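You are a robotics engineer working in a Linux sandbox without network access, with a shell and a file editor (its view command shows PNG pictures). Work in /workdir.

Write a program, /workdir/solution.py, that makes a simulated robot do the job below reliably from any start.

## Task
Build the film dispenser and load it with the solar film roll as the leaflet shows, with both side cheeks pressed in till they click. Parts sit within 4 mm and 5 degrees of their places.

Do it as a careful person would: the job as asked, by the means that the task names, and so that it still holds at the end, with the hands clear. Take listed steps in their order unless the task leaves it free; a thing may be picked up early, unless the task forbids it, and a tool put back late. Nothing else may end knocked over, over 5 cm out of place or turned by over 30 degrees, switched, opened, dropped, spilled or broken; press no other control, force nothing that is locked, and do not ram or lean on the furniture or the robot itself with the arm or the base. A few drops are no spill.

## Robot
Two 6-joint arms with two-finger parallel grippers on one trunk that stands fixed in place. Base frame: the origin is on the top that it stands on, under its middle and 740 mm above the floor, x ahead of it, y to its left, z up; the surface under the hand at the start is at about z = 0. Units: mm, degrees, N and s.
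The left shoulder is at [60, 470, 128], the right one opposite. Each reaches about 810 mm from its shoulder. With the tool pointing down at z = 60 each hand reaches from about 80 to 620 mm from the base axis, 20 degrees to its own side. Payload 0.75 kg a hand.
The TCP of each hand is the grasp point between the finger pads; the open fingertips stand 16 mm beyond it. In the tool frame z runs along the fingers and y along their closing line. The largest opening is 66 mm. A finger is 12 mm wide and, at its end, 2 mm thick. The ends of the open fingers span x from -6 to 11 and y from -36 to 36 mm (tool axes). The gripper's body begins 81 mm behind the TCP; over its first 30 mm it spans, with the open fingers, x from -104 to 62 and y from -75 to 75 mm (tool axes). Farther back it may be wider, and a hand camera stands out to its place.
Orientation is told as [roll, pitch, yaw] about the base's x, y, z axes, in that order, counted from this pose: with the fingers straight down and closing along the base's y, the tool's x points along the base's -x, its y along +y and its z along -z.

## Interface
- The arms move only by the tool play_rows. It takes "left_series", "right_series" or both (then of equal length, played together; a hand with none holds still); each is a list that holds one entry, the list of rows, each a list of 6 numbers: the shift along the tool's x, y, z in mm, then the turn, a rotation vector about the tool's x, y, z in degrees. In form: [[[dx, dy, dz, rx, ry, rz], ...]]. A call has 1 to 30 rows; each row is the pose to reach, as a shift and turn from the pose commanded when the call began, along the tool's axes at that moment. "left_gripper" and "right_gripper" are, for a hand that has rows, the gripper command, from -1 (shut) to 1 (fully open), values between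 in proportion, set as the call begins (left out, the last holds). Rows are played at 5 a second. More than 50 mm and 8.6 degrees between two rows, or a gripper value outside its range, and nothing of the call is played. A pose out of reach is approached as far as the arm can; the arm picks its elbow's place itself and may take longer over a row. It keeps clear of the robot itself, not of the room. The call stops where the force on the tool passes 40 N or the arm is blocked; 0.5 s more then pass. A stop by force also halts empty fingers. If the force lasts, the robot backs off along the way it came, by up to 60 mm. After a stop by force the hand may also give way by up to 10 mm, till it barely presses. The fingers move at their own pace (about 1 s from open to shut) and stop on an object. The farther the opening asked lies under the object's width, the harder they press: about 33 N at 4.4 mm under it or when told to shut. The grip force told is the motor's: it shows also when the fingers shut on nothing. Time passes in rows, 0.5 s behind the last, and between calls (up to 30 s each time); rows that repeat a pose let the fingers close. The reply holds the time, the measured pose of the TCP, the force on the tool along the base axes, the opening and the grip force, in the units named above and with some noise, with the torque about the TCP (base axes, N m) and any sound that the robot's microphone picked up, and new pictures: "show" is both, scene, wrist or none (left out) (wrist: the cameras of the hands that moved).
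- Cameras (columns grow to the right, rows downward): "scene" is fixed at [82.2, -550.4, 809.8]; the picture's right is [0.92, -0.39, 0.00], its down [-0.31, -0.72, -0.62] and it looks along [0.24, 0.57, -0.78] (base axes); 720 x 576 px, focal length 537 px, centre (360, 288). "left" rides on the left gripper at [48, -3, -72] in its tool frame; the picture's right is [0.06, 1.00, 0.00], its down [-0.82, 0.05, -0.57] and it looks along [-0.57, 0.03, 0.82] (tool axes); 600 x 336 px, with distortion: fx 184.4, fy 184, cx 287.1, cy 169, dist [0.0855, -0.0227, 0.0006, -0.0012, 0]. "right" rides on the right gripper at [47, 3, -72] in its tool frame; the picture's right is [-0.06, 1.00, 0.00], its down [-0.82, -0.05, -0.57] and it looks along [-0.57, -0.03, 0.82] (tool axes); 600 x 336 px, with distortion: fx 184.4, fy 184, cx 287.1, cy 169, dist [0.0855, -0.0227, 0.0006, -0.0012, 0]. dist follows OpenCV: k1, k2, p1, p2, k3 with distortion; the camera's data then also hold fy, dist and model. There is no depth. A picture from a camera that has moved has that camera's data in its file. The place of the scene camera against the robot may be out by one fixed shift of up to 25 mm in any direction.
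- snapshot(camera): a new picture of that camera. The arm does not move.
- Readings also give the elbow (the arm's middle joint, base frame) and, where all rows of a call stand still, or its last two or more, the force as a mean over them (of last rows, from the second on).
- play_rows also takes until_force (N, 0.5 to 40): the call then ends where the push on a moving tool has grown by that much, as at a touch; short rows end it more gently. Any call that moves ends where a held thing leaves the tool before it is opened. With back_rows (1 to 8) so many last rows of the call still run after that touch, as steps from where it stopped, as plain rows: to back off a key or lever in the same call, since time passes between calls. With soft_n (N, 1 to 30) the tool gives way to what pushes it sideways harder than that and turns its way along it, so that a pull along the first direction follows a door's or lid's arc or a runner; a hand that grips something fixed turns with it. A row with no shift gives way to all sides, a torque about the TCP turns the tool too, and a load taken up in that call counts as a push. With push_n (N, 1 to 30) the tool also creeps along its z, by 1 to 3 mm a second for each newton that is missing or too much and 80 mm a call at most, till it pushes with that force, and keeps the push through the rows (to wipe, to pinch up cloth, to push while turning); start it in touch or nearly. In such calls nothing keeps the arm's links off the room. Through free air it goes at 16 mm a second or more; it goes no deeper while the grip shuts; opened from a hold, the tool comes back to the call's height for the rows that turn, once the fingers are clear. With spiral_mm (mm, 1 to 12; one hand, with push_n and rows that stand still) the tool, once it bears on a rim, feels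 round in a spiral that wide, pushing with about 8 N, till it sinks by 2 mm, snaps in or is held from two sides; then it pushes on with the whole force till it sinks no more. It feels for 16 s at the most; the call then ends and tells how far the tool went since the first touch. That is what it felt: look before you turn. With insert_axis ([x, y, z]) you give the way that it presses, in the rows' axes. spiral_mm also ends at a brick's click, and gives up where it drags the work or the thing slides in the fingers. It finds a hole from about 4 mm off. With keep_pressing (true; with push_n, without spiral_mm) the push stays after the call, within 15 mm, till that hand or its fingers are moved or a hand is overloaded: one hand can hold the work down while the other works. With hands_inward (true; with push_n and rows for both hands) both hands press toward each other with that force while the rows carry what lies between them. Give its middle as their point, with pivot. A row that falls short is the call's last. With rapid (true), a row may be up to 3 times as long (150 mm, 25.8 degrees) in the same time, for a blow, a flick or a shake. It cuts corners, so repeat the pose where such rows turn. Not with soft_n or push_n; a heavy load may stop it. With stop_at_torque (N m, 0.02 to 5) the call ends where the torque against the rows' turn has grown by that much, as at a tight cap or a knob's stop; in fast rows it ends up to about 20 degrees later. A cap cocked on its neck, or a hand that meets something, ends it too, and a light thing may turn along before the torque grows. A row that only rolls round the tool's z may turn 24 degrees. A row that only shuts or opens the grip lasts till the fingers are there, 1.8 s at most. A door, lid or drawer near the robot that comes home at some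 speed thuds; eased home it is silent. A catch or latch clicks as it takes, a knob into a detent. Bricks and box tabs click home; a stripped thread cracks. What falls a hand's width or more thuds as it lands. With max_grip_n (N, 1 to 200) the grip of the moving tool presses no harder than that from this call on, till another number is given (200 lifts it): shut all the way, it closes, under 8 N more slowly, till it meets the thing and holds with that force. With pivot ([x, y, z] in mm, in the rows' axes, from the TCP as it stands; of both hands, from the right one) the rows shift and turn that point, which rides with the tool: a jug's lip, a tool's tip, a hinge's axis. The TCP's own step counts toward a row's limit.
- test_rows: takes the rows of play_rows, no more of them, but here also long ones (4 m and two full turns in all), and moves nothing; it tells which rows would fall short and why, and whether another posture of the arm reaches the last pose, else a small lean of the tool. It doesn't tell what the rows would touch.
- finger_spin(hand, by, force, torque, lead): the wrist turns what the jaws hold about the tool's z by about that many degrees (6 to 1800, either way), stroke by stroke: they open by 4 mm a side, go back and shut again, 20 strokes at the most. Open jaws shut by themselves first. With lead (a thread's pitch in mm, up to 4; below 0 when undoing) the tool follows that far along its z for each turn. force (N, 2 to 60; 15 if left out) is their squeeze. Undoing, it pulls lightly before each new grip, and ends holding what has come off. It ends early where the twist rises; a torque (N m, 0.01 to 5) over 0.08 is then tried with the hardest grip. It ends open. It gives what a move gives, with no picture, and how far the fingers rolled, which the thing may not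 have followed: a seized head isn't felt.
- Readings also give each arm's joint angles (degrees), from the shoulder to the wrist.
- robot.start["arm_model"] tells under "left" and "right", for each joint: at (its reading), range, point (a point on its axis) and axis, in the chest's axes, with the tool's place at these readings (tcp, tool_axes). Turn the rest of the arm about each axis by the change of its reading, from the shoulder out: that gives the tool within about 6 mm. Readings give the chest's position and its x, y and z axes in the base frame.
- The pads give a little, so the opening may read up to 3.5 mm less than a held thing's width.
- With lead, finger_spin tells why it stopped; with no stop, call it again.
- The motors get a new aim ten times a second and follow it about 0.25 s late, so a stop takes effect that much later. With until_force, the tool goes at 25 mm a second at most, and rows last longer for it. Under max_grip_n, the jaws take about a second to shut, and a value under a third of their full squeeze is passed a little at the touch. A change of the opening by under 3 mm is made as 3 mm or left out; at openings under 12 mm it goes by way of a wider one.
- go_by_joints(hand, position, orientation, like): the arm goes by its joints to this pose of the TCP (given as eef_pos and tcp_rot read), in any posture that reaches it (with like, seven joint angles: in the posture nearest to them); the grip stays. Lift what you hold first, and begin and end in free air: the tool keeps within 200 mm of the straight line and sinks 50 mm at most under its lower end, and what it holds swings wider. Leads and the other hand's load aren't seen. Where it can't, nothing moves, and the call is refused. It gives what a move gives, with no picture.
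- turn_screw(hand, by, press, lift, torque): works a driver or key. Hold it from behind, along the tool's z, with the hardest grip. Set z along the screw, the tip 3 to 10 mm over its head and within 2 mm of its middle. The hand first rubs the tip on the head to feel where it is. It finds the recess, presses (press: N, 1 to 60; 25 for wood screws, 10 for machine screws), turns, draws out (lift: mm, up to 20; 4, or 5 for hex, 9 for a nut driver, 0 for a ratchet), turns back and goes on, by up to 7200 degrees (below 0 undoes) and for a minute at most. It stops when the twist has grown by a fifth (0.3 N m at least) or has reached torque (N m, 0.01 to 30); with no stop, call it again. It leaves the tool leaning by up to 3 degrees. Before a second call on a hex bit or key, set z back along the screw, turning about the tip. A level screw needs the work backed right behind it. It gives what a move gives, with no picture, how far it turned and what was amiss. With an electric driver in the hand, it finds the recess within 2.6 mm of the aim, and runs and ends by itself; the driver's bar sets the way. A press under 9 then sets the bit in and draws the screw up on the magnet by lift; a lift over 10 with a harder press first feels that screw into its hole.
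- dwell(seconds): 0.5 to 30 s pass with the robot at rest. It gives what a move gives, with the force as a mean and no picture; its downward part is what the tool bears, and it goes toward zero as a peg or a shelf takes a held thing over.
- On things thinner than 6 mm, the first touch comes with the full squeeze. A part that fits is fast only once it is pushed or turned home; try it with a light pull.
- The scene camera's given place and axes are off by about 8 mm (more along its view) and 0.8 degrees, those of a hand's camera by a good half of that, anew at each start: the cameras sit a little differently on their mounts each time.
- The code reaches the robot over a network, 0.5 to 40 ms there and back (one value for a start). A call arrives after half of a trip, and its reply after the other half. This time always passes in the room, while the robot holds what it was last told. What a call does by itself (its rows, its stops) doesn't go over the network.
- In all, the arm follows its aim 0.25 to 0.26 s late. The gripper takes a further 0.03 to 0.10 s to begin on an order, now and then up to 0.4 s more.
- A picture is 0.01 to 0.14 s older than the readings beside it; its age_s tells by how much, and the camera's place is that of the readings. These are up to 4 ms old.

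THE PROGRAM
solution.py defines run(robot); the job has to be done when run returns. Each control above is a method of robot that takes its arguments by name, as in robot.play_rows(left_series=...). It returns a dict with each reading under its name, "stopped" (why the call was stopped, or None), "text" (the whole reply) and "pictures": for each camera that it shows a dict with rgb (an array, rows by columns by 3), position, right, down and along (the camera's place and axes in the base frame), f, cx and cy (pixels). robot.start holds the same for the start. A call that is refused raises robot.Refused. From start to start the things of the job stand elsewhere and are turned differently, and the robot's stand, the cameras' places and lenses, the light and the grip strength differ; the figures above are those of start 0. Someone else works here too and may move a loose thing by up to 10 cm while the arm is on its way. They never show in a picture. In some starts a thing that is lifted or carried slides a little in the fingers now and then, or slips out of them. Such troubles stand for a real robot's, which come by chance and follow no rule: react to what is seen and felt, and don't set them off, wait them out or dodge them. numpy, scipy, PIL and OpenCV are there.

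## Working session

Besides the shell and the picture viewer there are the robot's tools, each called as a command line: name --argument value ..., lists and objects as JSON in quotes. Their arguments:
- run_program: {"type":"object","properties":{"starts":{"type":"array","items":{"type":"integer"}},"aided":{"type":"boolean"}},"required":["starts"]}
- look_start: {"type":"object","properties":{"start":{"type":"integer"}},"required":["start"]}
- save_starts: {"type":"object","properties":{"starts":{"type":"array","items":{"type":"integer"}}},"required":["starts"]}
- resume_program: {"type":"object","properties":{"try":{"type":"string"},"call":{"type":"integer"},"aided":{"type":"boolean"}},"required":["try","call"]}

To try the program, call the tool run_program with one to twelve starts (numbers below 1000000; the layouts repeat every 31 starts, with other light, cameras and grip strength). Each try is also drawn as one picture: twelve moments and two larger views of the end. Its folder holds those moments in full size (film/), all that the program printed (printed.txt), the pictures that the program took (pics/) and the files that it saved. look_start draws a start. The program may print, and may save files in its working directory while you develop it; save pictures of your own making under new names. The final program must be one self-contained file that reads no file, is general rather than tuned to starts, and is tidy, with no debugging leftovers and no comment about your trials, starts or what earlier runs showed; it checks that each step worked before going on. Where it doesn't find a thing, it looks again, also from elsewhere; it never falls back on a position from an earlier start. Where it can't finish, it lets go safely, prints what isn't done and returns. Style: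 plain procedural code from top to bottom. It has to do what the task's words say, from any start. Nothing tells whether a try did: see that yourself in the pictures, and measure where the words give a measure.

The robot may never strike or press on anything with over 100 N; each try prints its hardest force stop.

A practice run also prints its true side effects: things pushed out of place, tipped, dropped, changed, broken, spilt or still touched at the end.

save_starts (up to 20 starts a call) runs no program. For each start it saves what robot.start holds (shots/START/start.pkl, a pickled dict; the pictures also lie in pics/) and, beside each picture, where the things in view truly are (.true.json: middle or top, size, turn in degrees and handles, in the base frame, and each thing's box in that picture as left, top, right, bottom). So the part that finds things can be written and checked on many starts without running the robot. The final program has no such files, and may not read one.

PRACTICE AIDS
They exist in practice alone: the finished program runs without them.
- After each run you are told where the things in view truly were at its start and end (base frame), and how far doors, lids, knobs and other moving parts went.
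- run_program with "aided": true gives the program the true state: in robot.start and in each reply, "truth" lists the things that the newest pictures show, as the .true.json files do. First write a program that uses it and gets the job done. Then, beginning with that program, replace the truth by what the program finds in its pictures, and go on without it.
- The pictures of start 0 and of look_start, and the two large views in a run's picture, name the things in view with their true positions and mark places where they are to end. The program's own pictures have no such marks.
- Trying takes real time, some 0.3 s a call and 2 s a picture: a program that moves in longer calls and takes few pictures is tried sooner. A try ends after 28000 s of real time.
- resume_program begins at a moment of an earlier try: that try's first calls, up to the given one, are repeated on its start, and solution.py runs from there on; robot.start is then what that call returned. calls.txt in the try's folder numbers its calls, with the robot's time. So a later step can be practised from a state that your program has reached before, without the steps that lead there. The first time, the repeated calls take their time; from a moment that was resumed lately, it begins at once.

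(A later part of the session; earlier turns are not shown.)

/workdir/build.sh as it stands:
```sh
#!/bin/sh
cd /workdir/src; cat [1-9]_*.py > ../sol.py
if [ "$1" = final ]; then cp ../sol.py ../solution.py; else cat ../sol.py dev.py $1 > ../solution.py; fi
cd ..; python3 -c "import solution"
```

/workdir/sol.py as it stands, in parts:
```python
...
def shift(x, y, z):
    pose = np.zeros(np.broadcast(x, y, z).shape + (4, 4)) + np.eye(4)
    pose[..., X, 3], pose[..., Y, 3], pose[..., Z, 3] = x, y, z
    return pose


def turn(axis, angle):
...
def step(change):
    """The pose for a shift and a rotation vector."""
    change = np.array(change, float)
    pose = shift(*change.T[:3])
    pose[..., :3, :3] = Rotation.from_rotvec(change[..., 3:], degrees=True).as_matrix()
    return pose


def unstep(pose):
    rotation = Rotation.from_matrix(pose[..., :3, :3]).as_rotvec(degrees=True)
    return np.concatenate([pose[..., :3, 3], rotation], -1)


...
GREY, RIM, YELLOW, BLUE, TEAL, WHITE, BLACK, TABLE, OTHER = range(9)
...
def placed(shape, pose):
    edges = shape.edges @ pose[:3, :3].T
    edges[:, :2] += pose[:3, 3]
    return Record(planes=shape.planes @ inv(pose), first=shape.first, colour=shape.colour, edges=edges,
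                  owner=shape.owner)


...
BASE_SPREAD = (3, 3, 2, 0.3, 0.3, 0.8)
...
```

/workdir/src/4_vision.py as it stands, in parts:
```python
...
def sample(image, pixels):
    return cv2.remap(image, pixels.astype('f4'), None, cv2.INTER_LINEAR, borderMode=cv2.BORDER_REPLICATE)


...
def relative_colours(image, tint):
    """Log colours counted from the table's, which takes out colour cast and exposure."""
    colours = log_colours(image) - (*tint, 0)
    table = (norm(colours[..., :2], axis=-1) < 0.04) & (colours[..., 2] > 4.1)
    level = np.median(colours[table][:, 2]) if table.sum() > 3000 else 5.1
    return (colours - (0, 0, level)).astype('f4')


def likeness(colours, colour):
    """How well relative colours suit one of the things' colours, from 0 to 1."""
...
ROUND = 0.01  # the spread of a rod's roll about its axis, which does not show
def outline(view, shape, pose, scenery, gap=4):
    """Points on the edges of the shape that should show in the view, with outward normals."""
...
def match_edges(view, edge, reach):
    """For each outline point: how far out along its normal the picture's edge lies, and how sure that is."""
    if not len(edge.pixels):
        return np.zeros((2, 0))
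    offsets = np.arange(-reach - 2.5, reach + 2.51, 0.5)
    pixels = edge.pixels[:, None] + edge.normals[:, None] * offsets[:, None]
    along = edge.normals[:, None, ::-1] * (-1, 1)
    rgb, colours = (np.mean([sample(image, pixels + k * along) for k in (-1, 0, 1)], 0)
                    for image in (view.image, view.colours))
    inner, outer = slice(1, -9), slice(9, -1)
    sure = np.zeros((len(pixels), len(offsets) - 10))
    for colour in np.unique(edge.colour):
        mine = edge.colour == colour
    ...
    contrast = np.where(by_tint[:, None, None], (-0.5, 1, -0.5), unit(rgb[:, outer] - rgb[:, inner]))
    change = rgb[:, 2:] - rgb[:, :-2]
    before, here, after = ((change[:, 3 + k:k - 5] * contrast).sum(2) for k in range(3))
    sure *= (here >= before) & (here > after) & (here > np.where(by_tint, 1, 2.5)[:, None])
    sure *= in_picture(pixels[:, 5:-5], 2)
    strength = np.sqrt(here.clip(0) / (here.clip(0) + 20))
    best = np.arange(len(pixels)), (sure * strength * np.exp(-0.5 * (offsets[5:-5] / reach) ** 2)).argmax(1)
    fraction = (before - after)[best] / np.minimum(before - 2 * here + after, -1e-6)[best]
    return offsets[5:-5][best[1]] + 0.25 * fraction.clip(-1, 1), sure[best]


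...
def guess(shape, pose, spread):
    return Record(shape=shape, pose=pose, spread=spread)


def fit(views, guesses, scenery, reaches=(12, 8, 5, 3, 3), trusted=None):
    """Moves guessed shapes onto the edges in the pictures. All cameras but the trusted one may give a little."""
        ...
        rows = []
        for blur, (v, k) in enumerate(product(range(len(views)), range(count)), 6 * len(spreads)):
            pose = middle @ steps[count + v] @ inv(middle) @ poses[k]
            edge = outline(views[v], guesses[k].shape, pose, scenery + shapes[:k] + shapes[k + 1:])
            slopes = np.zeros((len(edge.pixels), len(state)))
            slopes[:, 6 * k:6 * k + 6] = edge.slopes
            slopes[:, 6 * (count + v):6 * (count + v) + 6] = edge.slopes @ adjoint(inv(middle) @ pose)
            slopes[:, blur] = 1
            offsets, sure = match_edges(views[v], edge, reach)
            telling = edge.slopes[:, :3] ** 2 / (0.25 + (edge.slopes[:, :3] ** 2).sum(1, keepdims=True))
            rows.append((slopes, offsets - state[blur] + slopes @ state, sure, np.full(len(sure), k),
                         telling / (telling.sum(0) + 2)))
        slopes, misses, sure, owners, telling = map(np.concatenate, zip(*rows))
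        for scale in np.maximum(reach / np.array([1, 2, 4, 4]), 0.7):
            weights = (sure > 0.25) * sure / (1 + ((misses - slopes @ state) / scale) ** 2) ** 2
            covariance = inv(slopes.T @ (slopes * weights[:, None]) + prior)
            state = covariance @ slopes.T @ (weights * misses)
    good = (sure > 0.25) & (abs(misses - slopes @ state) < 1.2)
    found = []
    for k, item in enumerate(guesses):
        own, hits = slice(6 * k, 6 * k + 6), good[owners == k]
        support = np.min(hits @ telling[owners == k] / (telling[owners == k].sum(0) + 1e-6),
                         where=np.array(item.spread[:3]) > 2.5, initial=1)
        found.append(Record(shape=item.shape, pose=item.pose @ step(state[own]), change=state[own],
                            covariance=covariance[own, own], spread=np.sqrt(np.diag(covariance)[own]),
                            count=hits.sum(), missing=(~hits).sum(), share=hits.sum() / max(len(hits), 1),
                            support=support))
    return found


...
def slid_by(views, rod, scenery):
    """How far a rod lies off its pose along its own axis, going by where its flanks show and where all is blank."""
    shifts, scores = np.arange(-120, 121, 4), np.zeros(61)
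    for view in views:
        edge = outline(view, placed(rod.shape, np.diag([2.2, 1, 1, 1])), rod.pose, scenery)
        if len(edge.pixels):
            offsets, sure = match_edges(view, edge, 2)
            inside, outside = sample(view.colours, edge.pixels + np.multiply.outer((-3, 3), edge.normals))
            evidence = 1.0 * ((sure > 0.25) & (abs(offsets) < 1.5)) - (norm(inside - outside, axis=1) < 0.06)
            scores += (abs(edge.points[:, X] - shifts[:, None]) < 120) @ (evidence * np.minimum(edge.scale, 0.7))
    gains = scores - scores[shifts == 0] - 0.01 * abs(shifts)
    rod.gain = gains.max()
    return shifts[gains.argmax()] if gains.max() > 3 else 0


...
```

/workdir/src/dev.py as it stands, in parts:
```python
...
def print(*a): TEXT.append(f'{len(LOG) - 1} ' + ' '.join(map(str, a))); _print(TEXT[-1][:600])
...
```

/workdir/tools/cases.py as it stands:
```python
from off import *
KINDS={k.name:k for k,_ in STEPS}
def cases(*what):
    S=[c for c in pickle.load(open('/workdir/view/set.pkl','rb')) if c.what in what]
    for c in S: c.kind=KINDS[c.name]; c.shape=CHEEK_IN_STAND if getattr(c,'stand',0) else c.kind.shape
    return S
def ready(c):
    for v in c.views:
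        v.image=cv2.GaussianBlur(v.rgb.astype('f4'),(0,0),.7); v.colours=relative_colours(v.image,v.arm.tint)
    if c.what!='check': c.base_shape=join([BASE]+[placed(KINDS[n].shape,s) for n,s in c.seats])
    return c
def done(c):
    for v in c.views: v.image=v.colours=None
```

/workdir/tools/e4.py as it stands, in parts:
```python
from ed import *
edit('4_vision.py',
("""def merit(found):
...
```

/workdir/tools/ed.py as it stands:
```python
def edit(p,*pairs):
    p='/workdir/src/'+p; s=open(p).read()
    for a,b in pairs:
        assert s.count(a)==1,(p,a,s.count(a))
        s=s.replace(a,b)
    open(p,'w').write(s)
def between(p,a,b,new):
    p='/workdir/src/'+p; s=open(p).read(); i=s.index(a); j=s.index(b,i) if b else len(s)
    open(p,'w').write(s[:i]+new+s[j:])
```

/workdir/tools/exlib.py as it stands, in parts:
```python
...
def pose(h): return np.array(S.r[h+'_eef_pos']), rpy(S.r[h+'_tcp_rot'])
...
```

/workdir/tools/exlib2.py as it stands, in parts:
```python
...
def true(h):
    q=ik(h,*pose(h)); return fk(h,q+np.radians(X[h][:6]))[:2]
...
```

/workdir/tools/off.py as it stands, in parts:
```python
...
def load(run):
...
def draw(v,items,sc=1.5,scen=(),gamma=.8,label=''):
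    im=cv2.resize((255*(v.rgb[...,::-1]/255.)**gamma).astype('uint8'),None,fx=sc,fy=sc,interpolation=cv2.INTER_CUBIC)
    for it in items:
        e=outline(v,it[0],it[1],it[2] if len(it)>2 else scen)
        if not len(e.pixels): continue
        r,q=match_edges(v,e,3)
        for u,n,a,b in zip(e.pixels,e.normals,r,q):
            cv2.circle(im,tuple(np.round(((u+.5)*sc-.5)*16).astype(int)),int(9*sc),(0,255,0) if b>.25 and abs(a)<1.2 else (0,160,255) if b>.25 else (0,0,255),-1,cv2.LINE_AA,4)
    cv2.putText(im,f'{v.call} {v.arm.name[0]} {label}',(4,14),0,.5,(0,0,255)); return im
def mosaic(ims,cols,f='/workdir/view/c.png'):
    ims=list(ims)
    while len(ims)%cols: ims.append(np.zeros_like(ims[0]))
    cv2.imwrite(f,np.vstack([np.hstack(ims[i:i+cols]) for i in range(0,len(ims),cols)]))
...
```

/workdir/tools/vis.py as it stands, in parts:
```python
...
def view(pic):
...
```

```bash
cd /workdir/tools; cat > cv.py <<'EOF'
# cv.py cols scale tag.. : cached cases with the outline fitted from the truth
from cases import *
S={c.tag:c for c in cases('check','held','seated')}; ims=[]
for t in sys.argv[3:]:
    c=ready(S[t])
    if c.what=='check':
        f,=fit(c.views,[guess(c.shape,c.true,(4,5,3,ROUND,1,2))],c.scen,trusted=c.views[0]); ims.append(draw(c.views[0],[(c.shape,f.pose,c.scen)],float(sys.argv[2]),label=t))
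        print(t,unstep(inv(c.pose)@c.true),f.change,f.count,f.missing)
    else:
        f,g=fit(c.views,[guess(c.shape,c.pose,c.kind.spread_in_hand),guess(c.base_shape,c.base,BASE_SPREAD)],c.scen,trusted=c.views[0])
        print(t,f.change,f.count,f.missing,f.support)
        for v in c.views: ims.append(draw(v,[(c.shape,f.pose,c.scen+[placed(g.shape,g.pose)]),(g.shape,g.pose,c.scen+[placed(f.shape,f.pose)])],float(sys.argv[2]),label=t))
mosaic(ims,int(sys.argv[1]))
EOF
python3 cv.py 3 1.0 5_6:720 5_6:654 5_6:633 5_6:736 5_6:742 5_6:657 5_11:149 5_11:155 5_6:188
```

```text
5_6:720 [-0.6  13.56 -0.92 -0.   -0.    0.04] [ 0.94  6.49 -0.87  0.   -0.21 -1.65] 10 91
5_6:654 [ 1.08 14.31 -0.33 -0.    0.09 -0.  ] [-1.96  6.69  4.88  0.    1.03 -1.03] 20 95
5_6:633 [-13.62  14.13   1.08   0.01   1.06  -0.2 ] [-0.71  8.05  4.4   0.    0.51  0.36] 20 91
5_6:736 [-0.52 13.21 -1.81 -0.   -0.32  0.14] [ 0.79  6.74 -1.01  0.   -0.3  -0.51] 5 72
5_6:742 [-1.68 14.15 -2.36 -0.02  7.73 -0.85] [ 1.9   8.22 -3.49  0.   -0.88 -1.08] 11 85
5_6:657 [ 1.08 14.31 -0.33 -0.    0.09 -0.  ] [ 0.2   8.17  1.   -0.   -0.04 -1.03] 27 86
5_11:149 [-0.39  0.17 -1.3  -0.   -0.12 -0.94] [ 0.   -1.39  0.04 -0.    0.02  0.81] 21 92
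5_11:155 [-0.39  0.17 -1.3  -0.   -0.12 -0.94] [ 0.   -1.47  0.06 -0.    0.02  0.73] 23 96
5_6:188 [ 38.93 -56.7   -1.4    0.04  -0.2  -22.42] [0. 0. 0. 0. 0. 0.] 0 50
```

View /workdir/view/c.png

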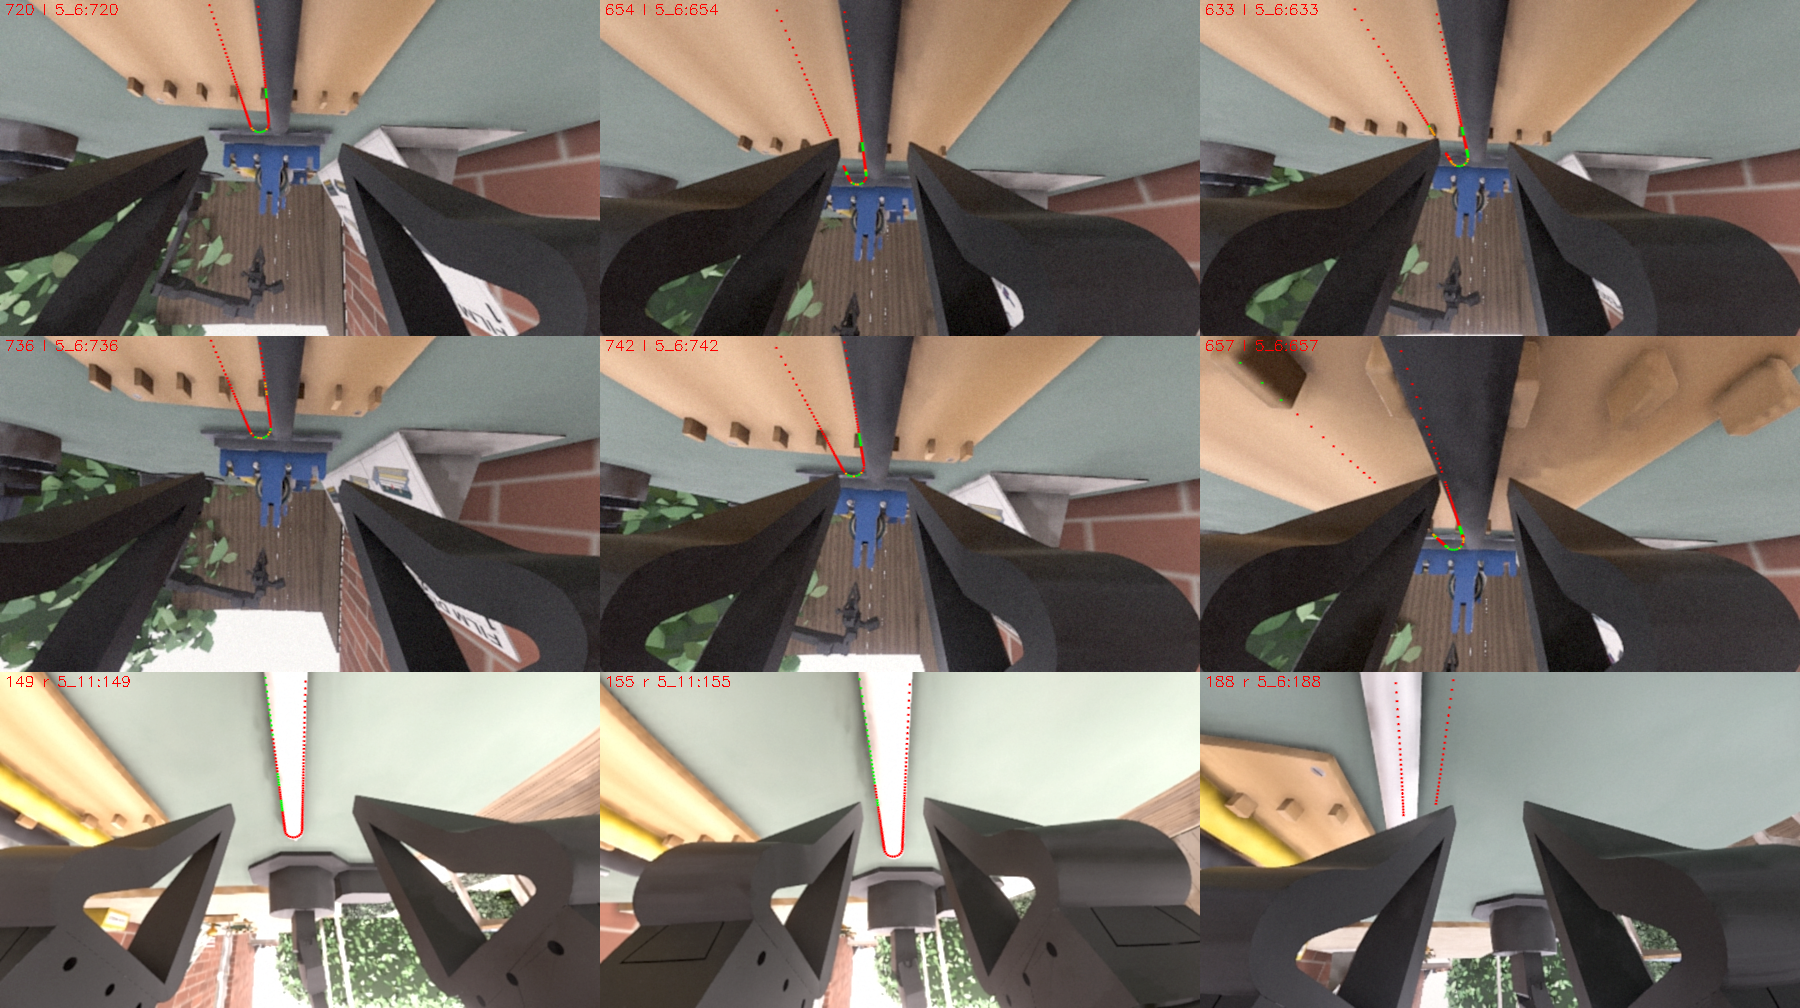

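```bash
cd /workdir/tools; python3 - <<'EOF'
from ed import *
edit('4_vision.py',
("""    return (colours - (0, 0, level)).astype('f4')
""","""    burnt_out = image.min(-1, keepdims=True) > 247
    return np.where(burnt_out, (0.1, 0.1, 0.5), colours - (0, 0, level)).astype('f4')
"""),
('''    """For each outline point: how far out along its normal the picture's edge lies, and how sure that is."""
    if not len(edge.pixels):
        return np.zeros((2, 0))
''','''    """For each outline point: how far out the picture's edge lies, how sure that is, and whether all is blank."""
    if not len(edge.pixels):
        return np.zeros((3, 0))
'''),
("""    return offsets[5:-5][best[1]] + 0.25 * fraction.clip(-1, 1), sure[best]
""","""    blank = norm(np.ptp(colours[:, abs(offsets) <= 3], axis=1), axis=1) < 0.07
    return offsets[5:-5][best[1]] + 0.25 * fraction.clip(-1, 1), sure[best], blank
"""),
("offsets, sure = match_edges(views[v], edge, reach)","offsets, sure, blank = match_edges(views[v], edge, reach)"),
("slopes @ state, sure, np.full(len(sure), k),","slopes @ state, sure, blank, np.full(len(sure), k),"),
("slopes, misses, sure, owners, telling =","slopes, misses, sure, blank, owners, telling ="),
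("missing=(~hits).sum(), share","blank=blank[owners == k].sum(), missing=(~hits).sum(), share"),
("""        if len(edge.pixels):
            offsets, sure = match_edges(view, edge, 2)
            inside, outside = sample(view.colours, edge.pixels + np.multiply.outer((-3, 3), edge.normals))
            evidence = 1.0 * ((sure > 0.25) & (abs(offsets) < 1.5)) - (norm(inside - outside, axis=1) < 0.06)
            scores += (abs(edge.points[:, X] - shifts[:, None]) < 120) @ (evidence * np.minimum(edge.scale, 0.7))
""","""        offsets, sure, blank = match_edges(view, edge, 2)
        evidence = (1.0 * ((sure > 0.25) & (abs(offsets) < 1.5)) - blank) * np.minimum(edge.scale, 0.7)
        scores += (abs(edge.points[:, X] - shifts[:, None]) < 120) @ evidence
"""))
EOF
sed -i 's/r,q=match_edges(v,e,3)/r,q,_=match_edges(v,e,3)/' off.py
cd ..; ./build.sh; cd tools; cat > t5.py <<'EOF'
from cases import *
from multiprocessing import Pool
OFF=[(0,0,0)]+[(d,0,0) for d in(-90,-50,-25,25,50,90)]+[(0,14,0),(0,-25,0),(20,50,0),(0,0,12),(30,10,-25)]
def job(i):
    c=ready(S[i]); out=[]
    e=unstep(inv(c.pose)@c.true); t=c.true@shift(0,-e[1],0) if c.kind.round else c.pose
    f0,=fit(c.views,[guess(c.shape,t,(4,5,3,ROUND if c.kind.round else .5,1,2))],c.scen,trusted=c.views[0])
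    p=f0.pose@shift(-(inv(t)@f0.pose)[0,3]*.5*c.kind.round,0,0); r=np.random.default_rng(i)
    for d in OFF:
        g=p@shift(d[0],d[1],0)@turn(Z,d[2])@step(r.normal(0,1,6)*(2,1.5,1,0,.3,.4))
        f,=fit(c.views,[guess(c.shape,g,c.kind.spread_at_rest)],c.scen,trusted=c.views[0]); f.gain=0; s=slid_by(c.views,f,c.scen) if c.kind.round else 0
        out.append((f.count,f.missing,f.support,f.gain,s,f.blank,*unstep(inv(p)@f.pose)))
    h=norm((inv(p)@c.views[0].camera)[1:3,3]); done(c); return c.tag,c.name,h,np.array(out)
S=[c for c in cases('check') if norm(unstep(inv(c.pose)@c.true)[[1,5]])<20]
with Pool(2) as P: R=P.map(job,range(len(S)),8)
pickle.dump(R,open('/workdir/view/prof.pkl','wb'))
EOF
export OMP_NUM_THREADS=1 OPENBLAS_NUM_THREADS=1; time python3 t5.py; cat > t6.py <<'EOF'
from cases import *
R=pickle.load(open('/workdir/view/prof.pkl','rb')); A=np.array([r[3] for r in R]); H=np.array([r[2] for r in R]); N=np.array([r[1] for r in R])
print('false gain',np.percentile(A[:,0,3],[50,90,97,99,100]),[(R[i][0],R[i][1][:3],A[i,0,3].round(1),A[i,0,4]) for i in np.argsort(-A[:,0,3])[:6]])
m=A[:,0,1]-1.5*A[:,0,0]
print('missing rule',[(R[i][0],R[i][1][:3],round(H[i]),A[i,0,[0,1,5]].round(1)) for i in np.argsort(-m)[:6]])
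m=A[:,0,5]-.25*A[:,0,0]
print('blank rule',[(R[i][0],R[i][1][:3],round(H[i]),A[i,0,[0,1,5]].round(1)) for i in np.argsort(-m)[:6]])
ok=(abs(A[...,6])<12)&(abs(A[...,7])<3)&(abs(A[...,11])<2)
for name in KINDS:
  for lo,hi in((0,85),(85,115),(115,300)):
    k=(H>=lo)&(H<hi)&(A[:,0,0]>15)&(N==name)
    if not k.any(): continue
    for lab,al in(('miss',A[...,1]>1.5*A[...,0]+10),('blnk',A[...,5]>.25*A[...,0]+5)):
        al=al|(A[...,3]>2.7); print(name[:5],lo,k.sum(),lab,'false',al[k,0].mean().round(2),'handled',(al|ok)[k,1:].mean(0))
print(np.percentile(abs(A[:,0,6:]),[50,90,99,100],axis=0))
EOF
python3 t6.py | sed 's/np.float64//g'
```

```text
false gain [0.76 1.6  1.94 2.16 2.36] [('5_7:445', 'fil', (2.4), (0.0)), ('5_3:201', 'car', (2.3), (0.0)), ('5_3:198', 'car', (2.2), (0.0)), ('5_9:196', 'car', (2.2), (0.0)), ('5_8:269', 'gui', (2.2), (0.0)), ('5_3:242', 'gui', (2.2), (0.0))]
missing rule [('5_8:358', 'bra', 147, array([22., 98., 10.])), ('5_8:371', 'bra', 158, array([38., 86.,  4.])), ('5_8:409', 'bra', 157, array([40., 88.,  0.])), ('5_8:394', 'bra', 137, array([34., 74.,  0.])), ('5_8:377', 'bra', 129, array([49., 91.,  7.])), ('5_8:415', 'bra', 127, array([54., 89.,  0.]))]
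blank rule [('5_8:358', 'bra', 147, array([22., 98., 10.])), ('5_3:391', 'bra', 88, array([59., 67., 17.])), ('5_1:343', 'fil', 64, array([0., 0., 0.])), ('5_9:315', 'fil', 80, array([0., 0., 0.])), ('5_7:430', 'fil', 100, array([0., 0., 0.])), ('5_7:448', 'fil', 107, array([0., 0., 0.]))]
side  0 22 miss false 0.0 handled [0.09 0.95 0.95 0.91 0.86 0.82 0.95 1.   1.   0.86 0.95]
side  0 22 blnk false 0.0 handled [0.09 1.   1.   1.   0.91 0.77 1.   1.   1.   0.91 1.  ]
side  85 15 miss false 0.0 handled [0.13 0.93 1.   1.   1.   0.87 0.93 1.   0.93 0.93 0.93]
side  85 15 blnk false 0.0 handled [0.13 0.93 1.   1.   0.93 0.87 1.   1.   1.   0.93 0.93]
side  115 35 miss false 0.0 handled [0.03 0.94 1.   1.   0.97 0.97 1.   1.   1.   1.   1.  ]
side  115 35 blnk false 0.0 handled [0.03 0.91 1.   1.   0.94 0.97 1.   1.   1.   1.   0.94]
carry 0 22 miss false 0.0 handled [0.95 0.73 0.41 0.14 0.41 1.   1.   1.   0.91 1.   1.  ]
carry 0 22 blnk false 0.0 handled [0.95 0.73 0.41 0.14 0.45 1.   1.   1.   0.86 1.   1.  ]
carry 85 20 miss false 0.0 handled [0.9  0.65 0.7  0.55 0.5  0.95 1.   1.   1.   1.   1.  ]
carry 85 20 blnk false 0.0 handled [0.9  0.7  0.7  0.55 0.6  0.95 1.   0.95 0.95 1.   1.  ]
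carry 115 37 miss false 0.0 handled [1.   0.92 0.95 0.76 0.81 0.97 1.   1.   0.92 1.   0.46]
carry 115 37 blnk false 0.0 handled [1.   0.92 0.95 0.76 0.84 0.97 1.   0.97 0.92 1.   0.46]
guide 0 26 miss false 0.0 handled [0.88 0.62 0.27 0.12 0.5  0.96 1.   1.   1.   1.   1.  ]
guide 0 26 blnk false 0.0 handled [0.88 0.62 0.27 0.12 0.54 0.96 1.   0.92 1.   1.   1.  ]
guide 85 19 miss false 0.0 handled [0.84 0.84 0.53 0.37 0.42 1.   1.   1.   1.   1.   0.95]
guide 85 19 blnk false 0.0 handled [0.84 0.84 0.53 0.37 0.58 1.   1.   1.   1.   1.   0.95]
guide 115 36 miss false 0.0 handled [1.   1.   0.86 0.42 0.83 1.   1.   1.   1.   1.   0.5 ]
guide 115 36 blnk false 0.0 handled [1.   1.   0.86 0.42 0.89 1.   1.   1.   1.   1.   0.5 ]
film  85 4 miss false 0.0 handled [0.75 0.5  0.25 0.25 0.5  1.   1.   1.   1.   1.   1.  ]
film  85 4 blnk false 0.0 handled [0.75 0.5  0.25 0.25 0.5  1.   1.   1.   1.   1.   1.  ]
film  115 23 miss false 0.0 handled [1.   0.96 0.74 0.22 0.17 0.91 0.96 1.   1.   1.   0.96]
film  115 23 blnk false 0.0 handled [1.   0.96 0.74 0.22 0.3  0.91 0.87 1.   0.91 1.   0.96]
brake 0 50 miss false 0.0 handled [0.52 0.24 0.06 0.08 0.34 0.82 0.98 1.   1.   0.96 1.  ]
brake 0 50 blnk false 0.0 handled [0.54 0.24 0.08 0.08 0.42 0.82 0.98 0.98 1.   0.94 0.98]
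brake 85 49 miss false 0.0 handled [0.63 0.33 0.12 0.1  0.73 0.96 1.   1.   1.   1.   1.  ]
brake 85 49 blnk false 0.0 handled [0.67 0.35 0.12 0.14 0.86 0.96 0.98 1.   1.   1.   1.  ]
brake 115 46 miss false 0.11 handled [0.96 0.8  0.63 0.46 0.83 1.   1.   1.   0.93 1.   0.96]
brake 115 46 blnk false 0.0 handled [0.93 0.72 0.52 0.46 0.93 1.   0.96 1.   1.   0.96 0.96]
[[0.96 0.01 0.28 0.   0.13 0.01]
 [2.97 0.1  1.06 0.   0.42 0.09]
 [7.13 2.06 2.03 0.06 0.78 0.48]
 [9.09 2.7  3.04 0.07 1.3  0.62]]
real	2m8.827s
user	4m12.330s
sys	0m1.024s
```

```bash
cd /workdir/tools; python3 cv.py 3 1.0 5_8:358 5_8:371 5_8:409 5_3:384 5_3:388 5_3:391; grep -A12 "PLAN brake" ../runs/015_start8/notes.txt | cut -c1-110 | head -40; grep "locate" ../runs/015_start3/notes.txt | head -12
```

```text
5_8:358 [ 8.27 -4.99  0.81  0.   -2.91  0.05] [-6.55  2.77 -3.98  0.    0.93  1.01] 37 79
5_8:371 [10.21 -5.59  1.4   0.   -2.07  0.1 ] [-1.53  2.88 -0.72  0.    0.29 -2.39] 37 88
5_8:409 [10.36 -5.73  4.02  0.   -2.41 -0.  ] [-3.35  3.53 -1.64  0.    0.8  -1.69] 37 92
5_3:384 [ 3.64  8.25 -1.18 -0.   -0.05  0.21] [ -2.1  -10.67   0.02  -0.     0.39   0.93] 54 62
5_3:388 [ 3.64  8.25 -1.18 -0.   -0.05  0.21] [-6.39 -9.93  4.78 -0.    0.89 -0.17] 63 54
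5_3:391 [14.86  9.87 -9.8  -0.   -0.21  0.52] [-0.25 -6.2  -3.68  0.    0.77 -1.67] 51 71
  355 PLAN brake roller left 7 lean/slide/roll 10 0 0 
  358 above -0.1 4.5 0.7 0.0 -0.0 -2.0 n26 sh0.22 sup0.20 sd 2.8 0.4 1.8
  358 moved -16.9 2.9 3.9 -0.0 -2.5 -1.9
358 While fitting the brake roller: the brake roller is not where it was.
  367 locate brake roller 489.8 306.6 16.0 -0.0 2.1 -0.1 n237 sh0.77 sup0.74 sd 1.2 0.7 1.3
  368 PLAN brake roller left 14 lean/slide/roll 0 -20 0 
  371 above -0.6 0.0 0.2 0.0 0.0 -0.0 n45 sh0.39 sup0.38 sd 2.6 0.2 1.7
  371 moved -34.4 3.2 -2.5 0.0 -0.1 3.3
  377 above -1.2 0.0 0.8 -0.0 0.0 0.0 n68 sh0.51 sup0.50 sd 2.9 0.2 1.5
  377 moved -23.0 -1.2 11.7 0.1 -1.2 -0.8
377 While fitting the brake roller: the brake roller is not where it was.
  390 locate brake roller 489.5 306.8 15.3 0.0 2.2 0.2 n162 sh0.61 sup0.57 sd 1.2 0.8 2.4
  391 PLAN brake roller left 24 lean/slide/roll 20 20 0 
  394 above -1.7 -0.4 1.4 0.0 -0.1 0.3 n47 sh0.58 sup0.56 sd 2.4 0.4 1.4
  394 moved -48.4 0.8 28.3 -0.0 -0.9 -0.9
394 While fitting the brake roller: the brake roller is not where it was.
  403 locate brake roller 489.5 306.7 13.4 -0.0 2.4 0.0 n192 sh0.66 sup0.64 sd 1.0 0.7 1.5
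  405 PLAN brake roller left 28 lean/slide/roll 0 -40 0 
  409 above 1.2 -0.1 0.5 0.0 -0.1 -0.1 n50 sh0.42 sup0.11 sd 3.1 0.2 1.7
  409 moved -52.8 -1.5 2.0 -0.0 -0.0 -2.8
  415 above -0.8 0.0 0.2 -0.0 0.2 0.0 n56 sh0.39 sup0.37 sd 3.3 0.2 1.4
  415 moved 5.4 0.2 0.1 0.0 1.1 -0.2
  418 above 0.2 0.3 1.7 -0.0 0.5 -0.1 n90 sh0.57 sup0.55 sd 3.7 0.1 0.9
  418 moved 0.2 0.3 1.7 -0.0 0.5 -0.1
  419 shut 21.4 -0.8 -0.3 1.8 0.0 -0.7 0.1
  427 part 0.2 0.1 -0.1 -0.0 0.1 0.1 n163 sh0.77 sup0.77 sd 1.1 0.1 0.6
  427 base -0.2 -0.1 -0.3 -0.1 -0.0 -0.1 n310 sh0.73 sup0.73 sd 1.1 0.2 0.5
  427 miss -0.3 -1.9 -3.9 0.9 12.2 0.1
  433 part 1.2 0.3 0.1 -0.0 0.4 -0.1 n179 sh0.85 sup0.69 sd 1.2 0.1 0.6
  433 base 0.2 -0.1 -0.4 -0.2 -0.1 -0.1 n331 sh0.75 sup0.76 sd 1.2 0.2 0.5
  25 locate leaflet 581.4 11.2 1.4 -0.2 0.3 -90.9 n514 sh0.87 sup0.68 sd 0.7 0.6 0.6
  60 locate side cheek 359.9 -228.9 80.7 0.4 -0.1 89.6 n496 sh0.79 sup0.68 sd 0.5 0.4 0.6
  60 locate side cheek 359.5 -299.0 80.2 0.3 -0.1 89.7 n347 sh0.95 sup0.95 sd 0.6 0.4 0.7
  60 locate carrying roller 380.8 347.1 21.0 -0.0 0.0 89.7 n591 sh0.94 sup0.80 sd 0.5 0.4 0.7
  60 locate carrying roller 215.4 347.5 21.4 -0.1 0.1 89.7 n437 sh0.93 sup0.79 sd 0.7 0.4 0.8
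  60 locate guide roller 270.7 347.0 20.3 0.4 -0.4 89.8 n400 sh0.81 sup0.59 sd 0.6 0.4 0.9
  60 locate film roll 125.8 -265.9 35.2 0.1 -2.4 5.7 n491 sh0.80 sup0.78 sd 0.4 0.5 0.6
  60 locate brake roller 452.0 306.1 11.2 0.1 -0.1 88.9 n543 sh0.80 sup0.75 sd 0.5 0.5 0.8
  338 locate brake roller 452.3 306.3 13.0 0.0 -0.0 88.9 n179 sh0.60 sup0.53 sd 0.9 0.8 1.0
  361 locate brake roller 455.9 305.0 14.4 1.0 -1.1 88.1 n120 sh0.42 sup0.38 sd 2.0 0.7 1.9
  361 locate brake roller 453.7 333.3 71.2 0.1 -0.1 88.4 n155 sh0.53 sup0.53 sd 2.2 0.8 4.0
  361 locate brake roller 634.1 411.0 89.6 -3.8 3.6 85.5 n112 sh0.71 sup0.35 sd 1.9 2.4 2.5
```

View /workdir/view/c.png

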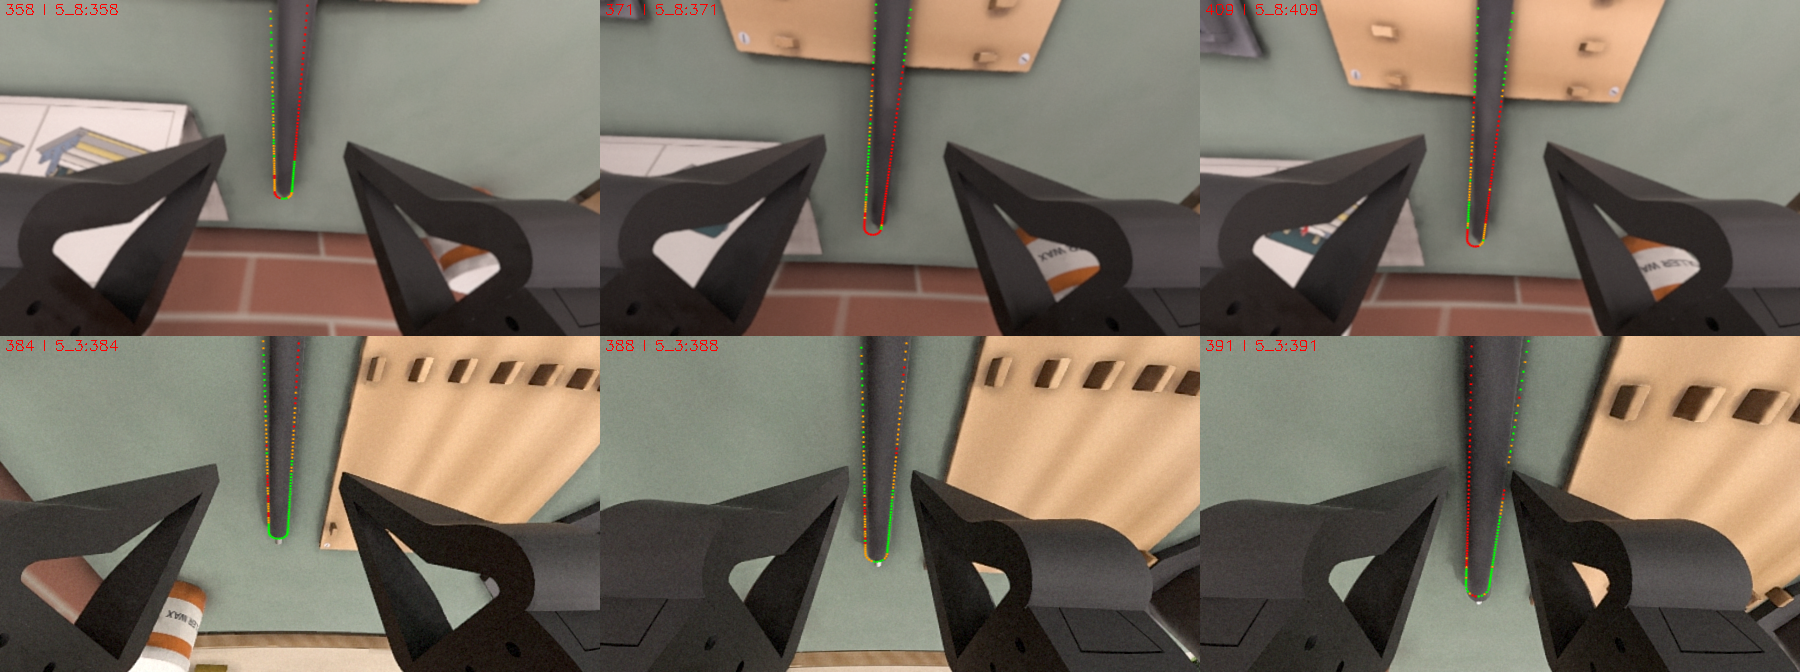

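```bash
cd /workdir/tools; cat > t7.py <<'EOF'
from cases import *
S={c.tag:c for c in cases('check')}
for t,row,x0,x1 in(('5_8:371',130,255,310),('5_8:358',90,262,322),('5_3:391',90,250,335),('5_3:384',90,255,310)):
    v=ready(S[t]).views[0]; c=v.colours[row-4:row+5,x0:x1:2].mean(0)
    print(t); 
    for k,n in enumerate(('red','blue','lev')): print(n[:3],*[f'{x*100:4.0f}' for x in c[:,k]])
    print('lik',*[f'{x*100:4.0f}' for x in likeness(c,BLACK)])
# interior colours of the black roller over all cases
P=[]
for c in S.values():
    if c.name!='brake roller': continue
    v=ready(c).views[0]; f,=fit(c.views,[guess(c.shape,c.pose,c.kind.spread_at_rest)],c.scen,trusted=v)
    if f.share>.6:
        e=outline(v,c.shape,f.pose,c.scen); p=sample(v.colours,(e.pixels-3*e.normals)[None])[0]; P.append((c.tag,p))
    done(c)
import itertools
for k,g in itertools.groupby(P,lambda x:x[0].split(':')[0]):
    p=np.vstack([x[1] for x in g]); print(k,len(p),'sum',np.percentile(p[:,0]+p[:,1],[3,10,50,90]),'red',np.percentile(p[:,0],[3,50,97]),'blue',np.percentile(p[:,1],[3,50,97]),'lev',np.percentile(p[:,2],[3,50,90,97]))
EOF
python3 t7.py
```

```text
5_8:371
red    1    1    1    1    1    1    1    1    2    8   11   13   12   12   12   13   13   13   13   13   11    6    1   -0    0    0    0   -0
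blu    0    0    0    1    1    1    0    1    2    6   11   13   12   11   11   11   10   11   11   12   11    6    1   -1    0    0   -0   -0
lev  -30  -31  -33  -35  -38  -43  -53  -63  -73  -92 -112 -111 -102  -93  -85  -84  -84  -86  -88  -92  -90  -84  -78  -67  -56  -45  -37  -29
lik    3    4    5    7    9   17   42   74   92   99  100  100  100   99   98   98   98   98   99   99   99   98   95   82   51   21    8    3
5_8:358
red    1    1    1    1    1    1    1    4    9   12   11   11   12   11   12   12   13   13   12   12   11    8    3    0   -0    0    0   -0   -0    0
blu    1    1    0    1    0    0    1    5    9   12   12   11   11   11   11   11   11   11   11   11   11    9    3    0   -0    0    0   -0   -0   -0
lev  -30  -34  -36  -40  -44  -53  -60  -69  -90 -103  -98  -92  -87  -82  -82  -81  -80  -81  -80  -84  -86  -78  -75  -70  -58  -47  -39  -33  -28  -24
lik    4    5    7   11   19   42   66   87   99  100  100   99   99   97   97   97   96   97   97   98   98   96   93   88   59   24   11    5    3    1
5_3:391
red    3    3    2    1    3    2    1    8   16   18   13   12   16   16   15   13   12   12   11   11   11   10    9   11    9   10   11   11   11   11    8    5   -0    0    1    1    1   -0   -0    0   -0    0   -0
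blu    1    0    0    1   -2   -1    0    4    8    9    9    9   13   12   13   11   11   12   13   11   12   12   12   14   13   12   13   14   14   14   10    5    2    2    2    1    3    1   -0    2    2    1    0
lev  -34  -37  -44  -51  -69  -87 -101 -122 -150 -154 -144 -129 -125 -114 -103  -97  -94  -92  -88  -86  -81  -78  -75  -77  -80  -81  -81  -86  -86  -80  -64  -60  -57  -53  -41  -32  -25  -18  -15  -13  -12  -10  -10
lik    6    8   18   37   86   98   99  100  100  100  100  100  100  100  100  100   99   99   99   98   97   96   93   95   96   97   97   98   98   96   77   67   57   43   14    5    2    1    1    0    0    0    0
5_3:384
red    1    1    1    2    1    3    2    8   16   14   15   14   15   12   11   12   13   12   11   11   11    6    2    2    1    2    2    1
blu    0    0    0   -0    0    1    1    4   10   12   11   12   12   10   10   12   14   14   14   12   11    7    2    2    2    2    1    1
lev  -23  -29  -36  -39  -48  -62  -72 -110 -144 -123 -107  -94  -86  -79  -78  -78  -82  -81  -78  -74  -73  -64  -57  -48  -38  -30  -24  -19
lik    1    3    7   10   27   72   91  100  100  100  100   99   98   96   95   95   97   97   95   93   91   76   57   27    9    4    2    1
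5_0 887 sum [0.22 0.23 0.25 0.29] red [0.11 0.14 0.22] blue [0.07 0.11 0.13] lev [-1.56 -0.87 -0.67 -0.49]
5_1 1152 sum [0.22 0.22 0.24 0.28] red [0.11 0.14 0.22] blue [0.07 0.1  0.12] lev [-1.55 -0.83 -0.58 -0.48]
5_10 1174 sum [0.21 0.22 0.24 0.27] red [0.11 0.13 0.19] blue [0.08 0.11 0.12] lev [-1.44 -0.81 -0.51 -0.43]
5_11 643 sum [0.19 0.21 0.24 0.3 ] red [0.11 0.14 0.23] blue [0.05 0.1  0.13] lev [-1.64 -0.9  -0.66 -0.5 ]
5_3 121 sum [0.18 0.2  0.24 0.29] red [0.09 0.13 0.21] blue [0.06 0.11 0.15] lev [-1.42 -0.85 -0.69 -0.65]
5_30 1488 sum [0.21 0.22 0.24 0.29] red [0.11 0.14 0.23] blue [0.06 0.1  0.12] lev [-1.59 -0.84 -0.54 -0.43]
5_4 1744 sum [0.21 0.22 0.24 0.28] red [0.11 0.15 0.24] blue [0.04 0.1  0.12] lev [-1.51 -0.81 -0.54 -0.44]
5_5 1712 sum [0.21 0.22 0.23 0.26] red [0.11 0.13 0.19] blue [0.07 0.1  0.11] lev [-1.4  -0.8  -0.52 -0.39]
5_6 1191 sum [0.19 0.21 0.24 0.29] red [0.1  0.14 0.22] blue [0.06 0.1  0.13] lev [-1.4  -0.78 -0.52 -0.42]
5_7 1121 sum [0.2  0.22 0.24 0.28] red [0.11 0.14 0.2 ] blue [0.06 0.1  0.13] lev [-1.31 -0.76 -0.49 -0.42]
5_9 254 sum [0.21 0.22 0.25 0.29] red [0.11 0.14 0.22] blue [0.06 0.1  0.13] lev [-1.54 -0.89 -0.76 -0.73]
```

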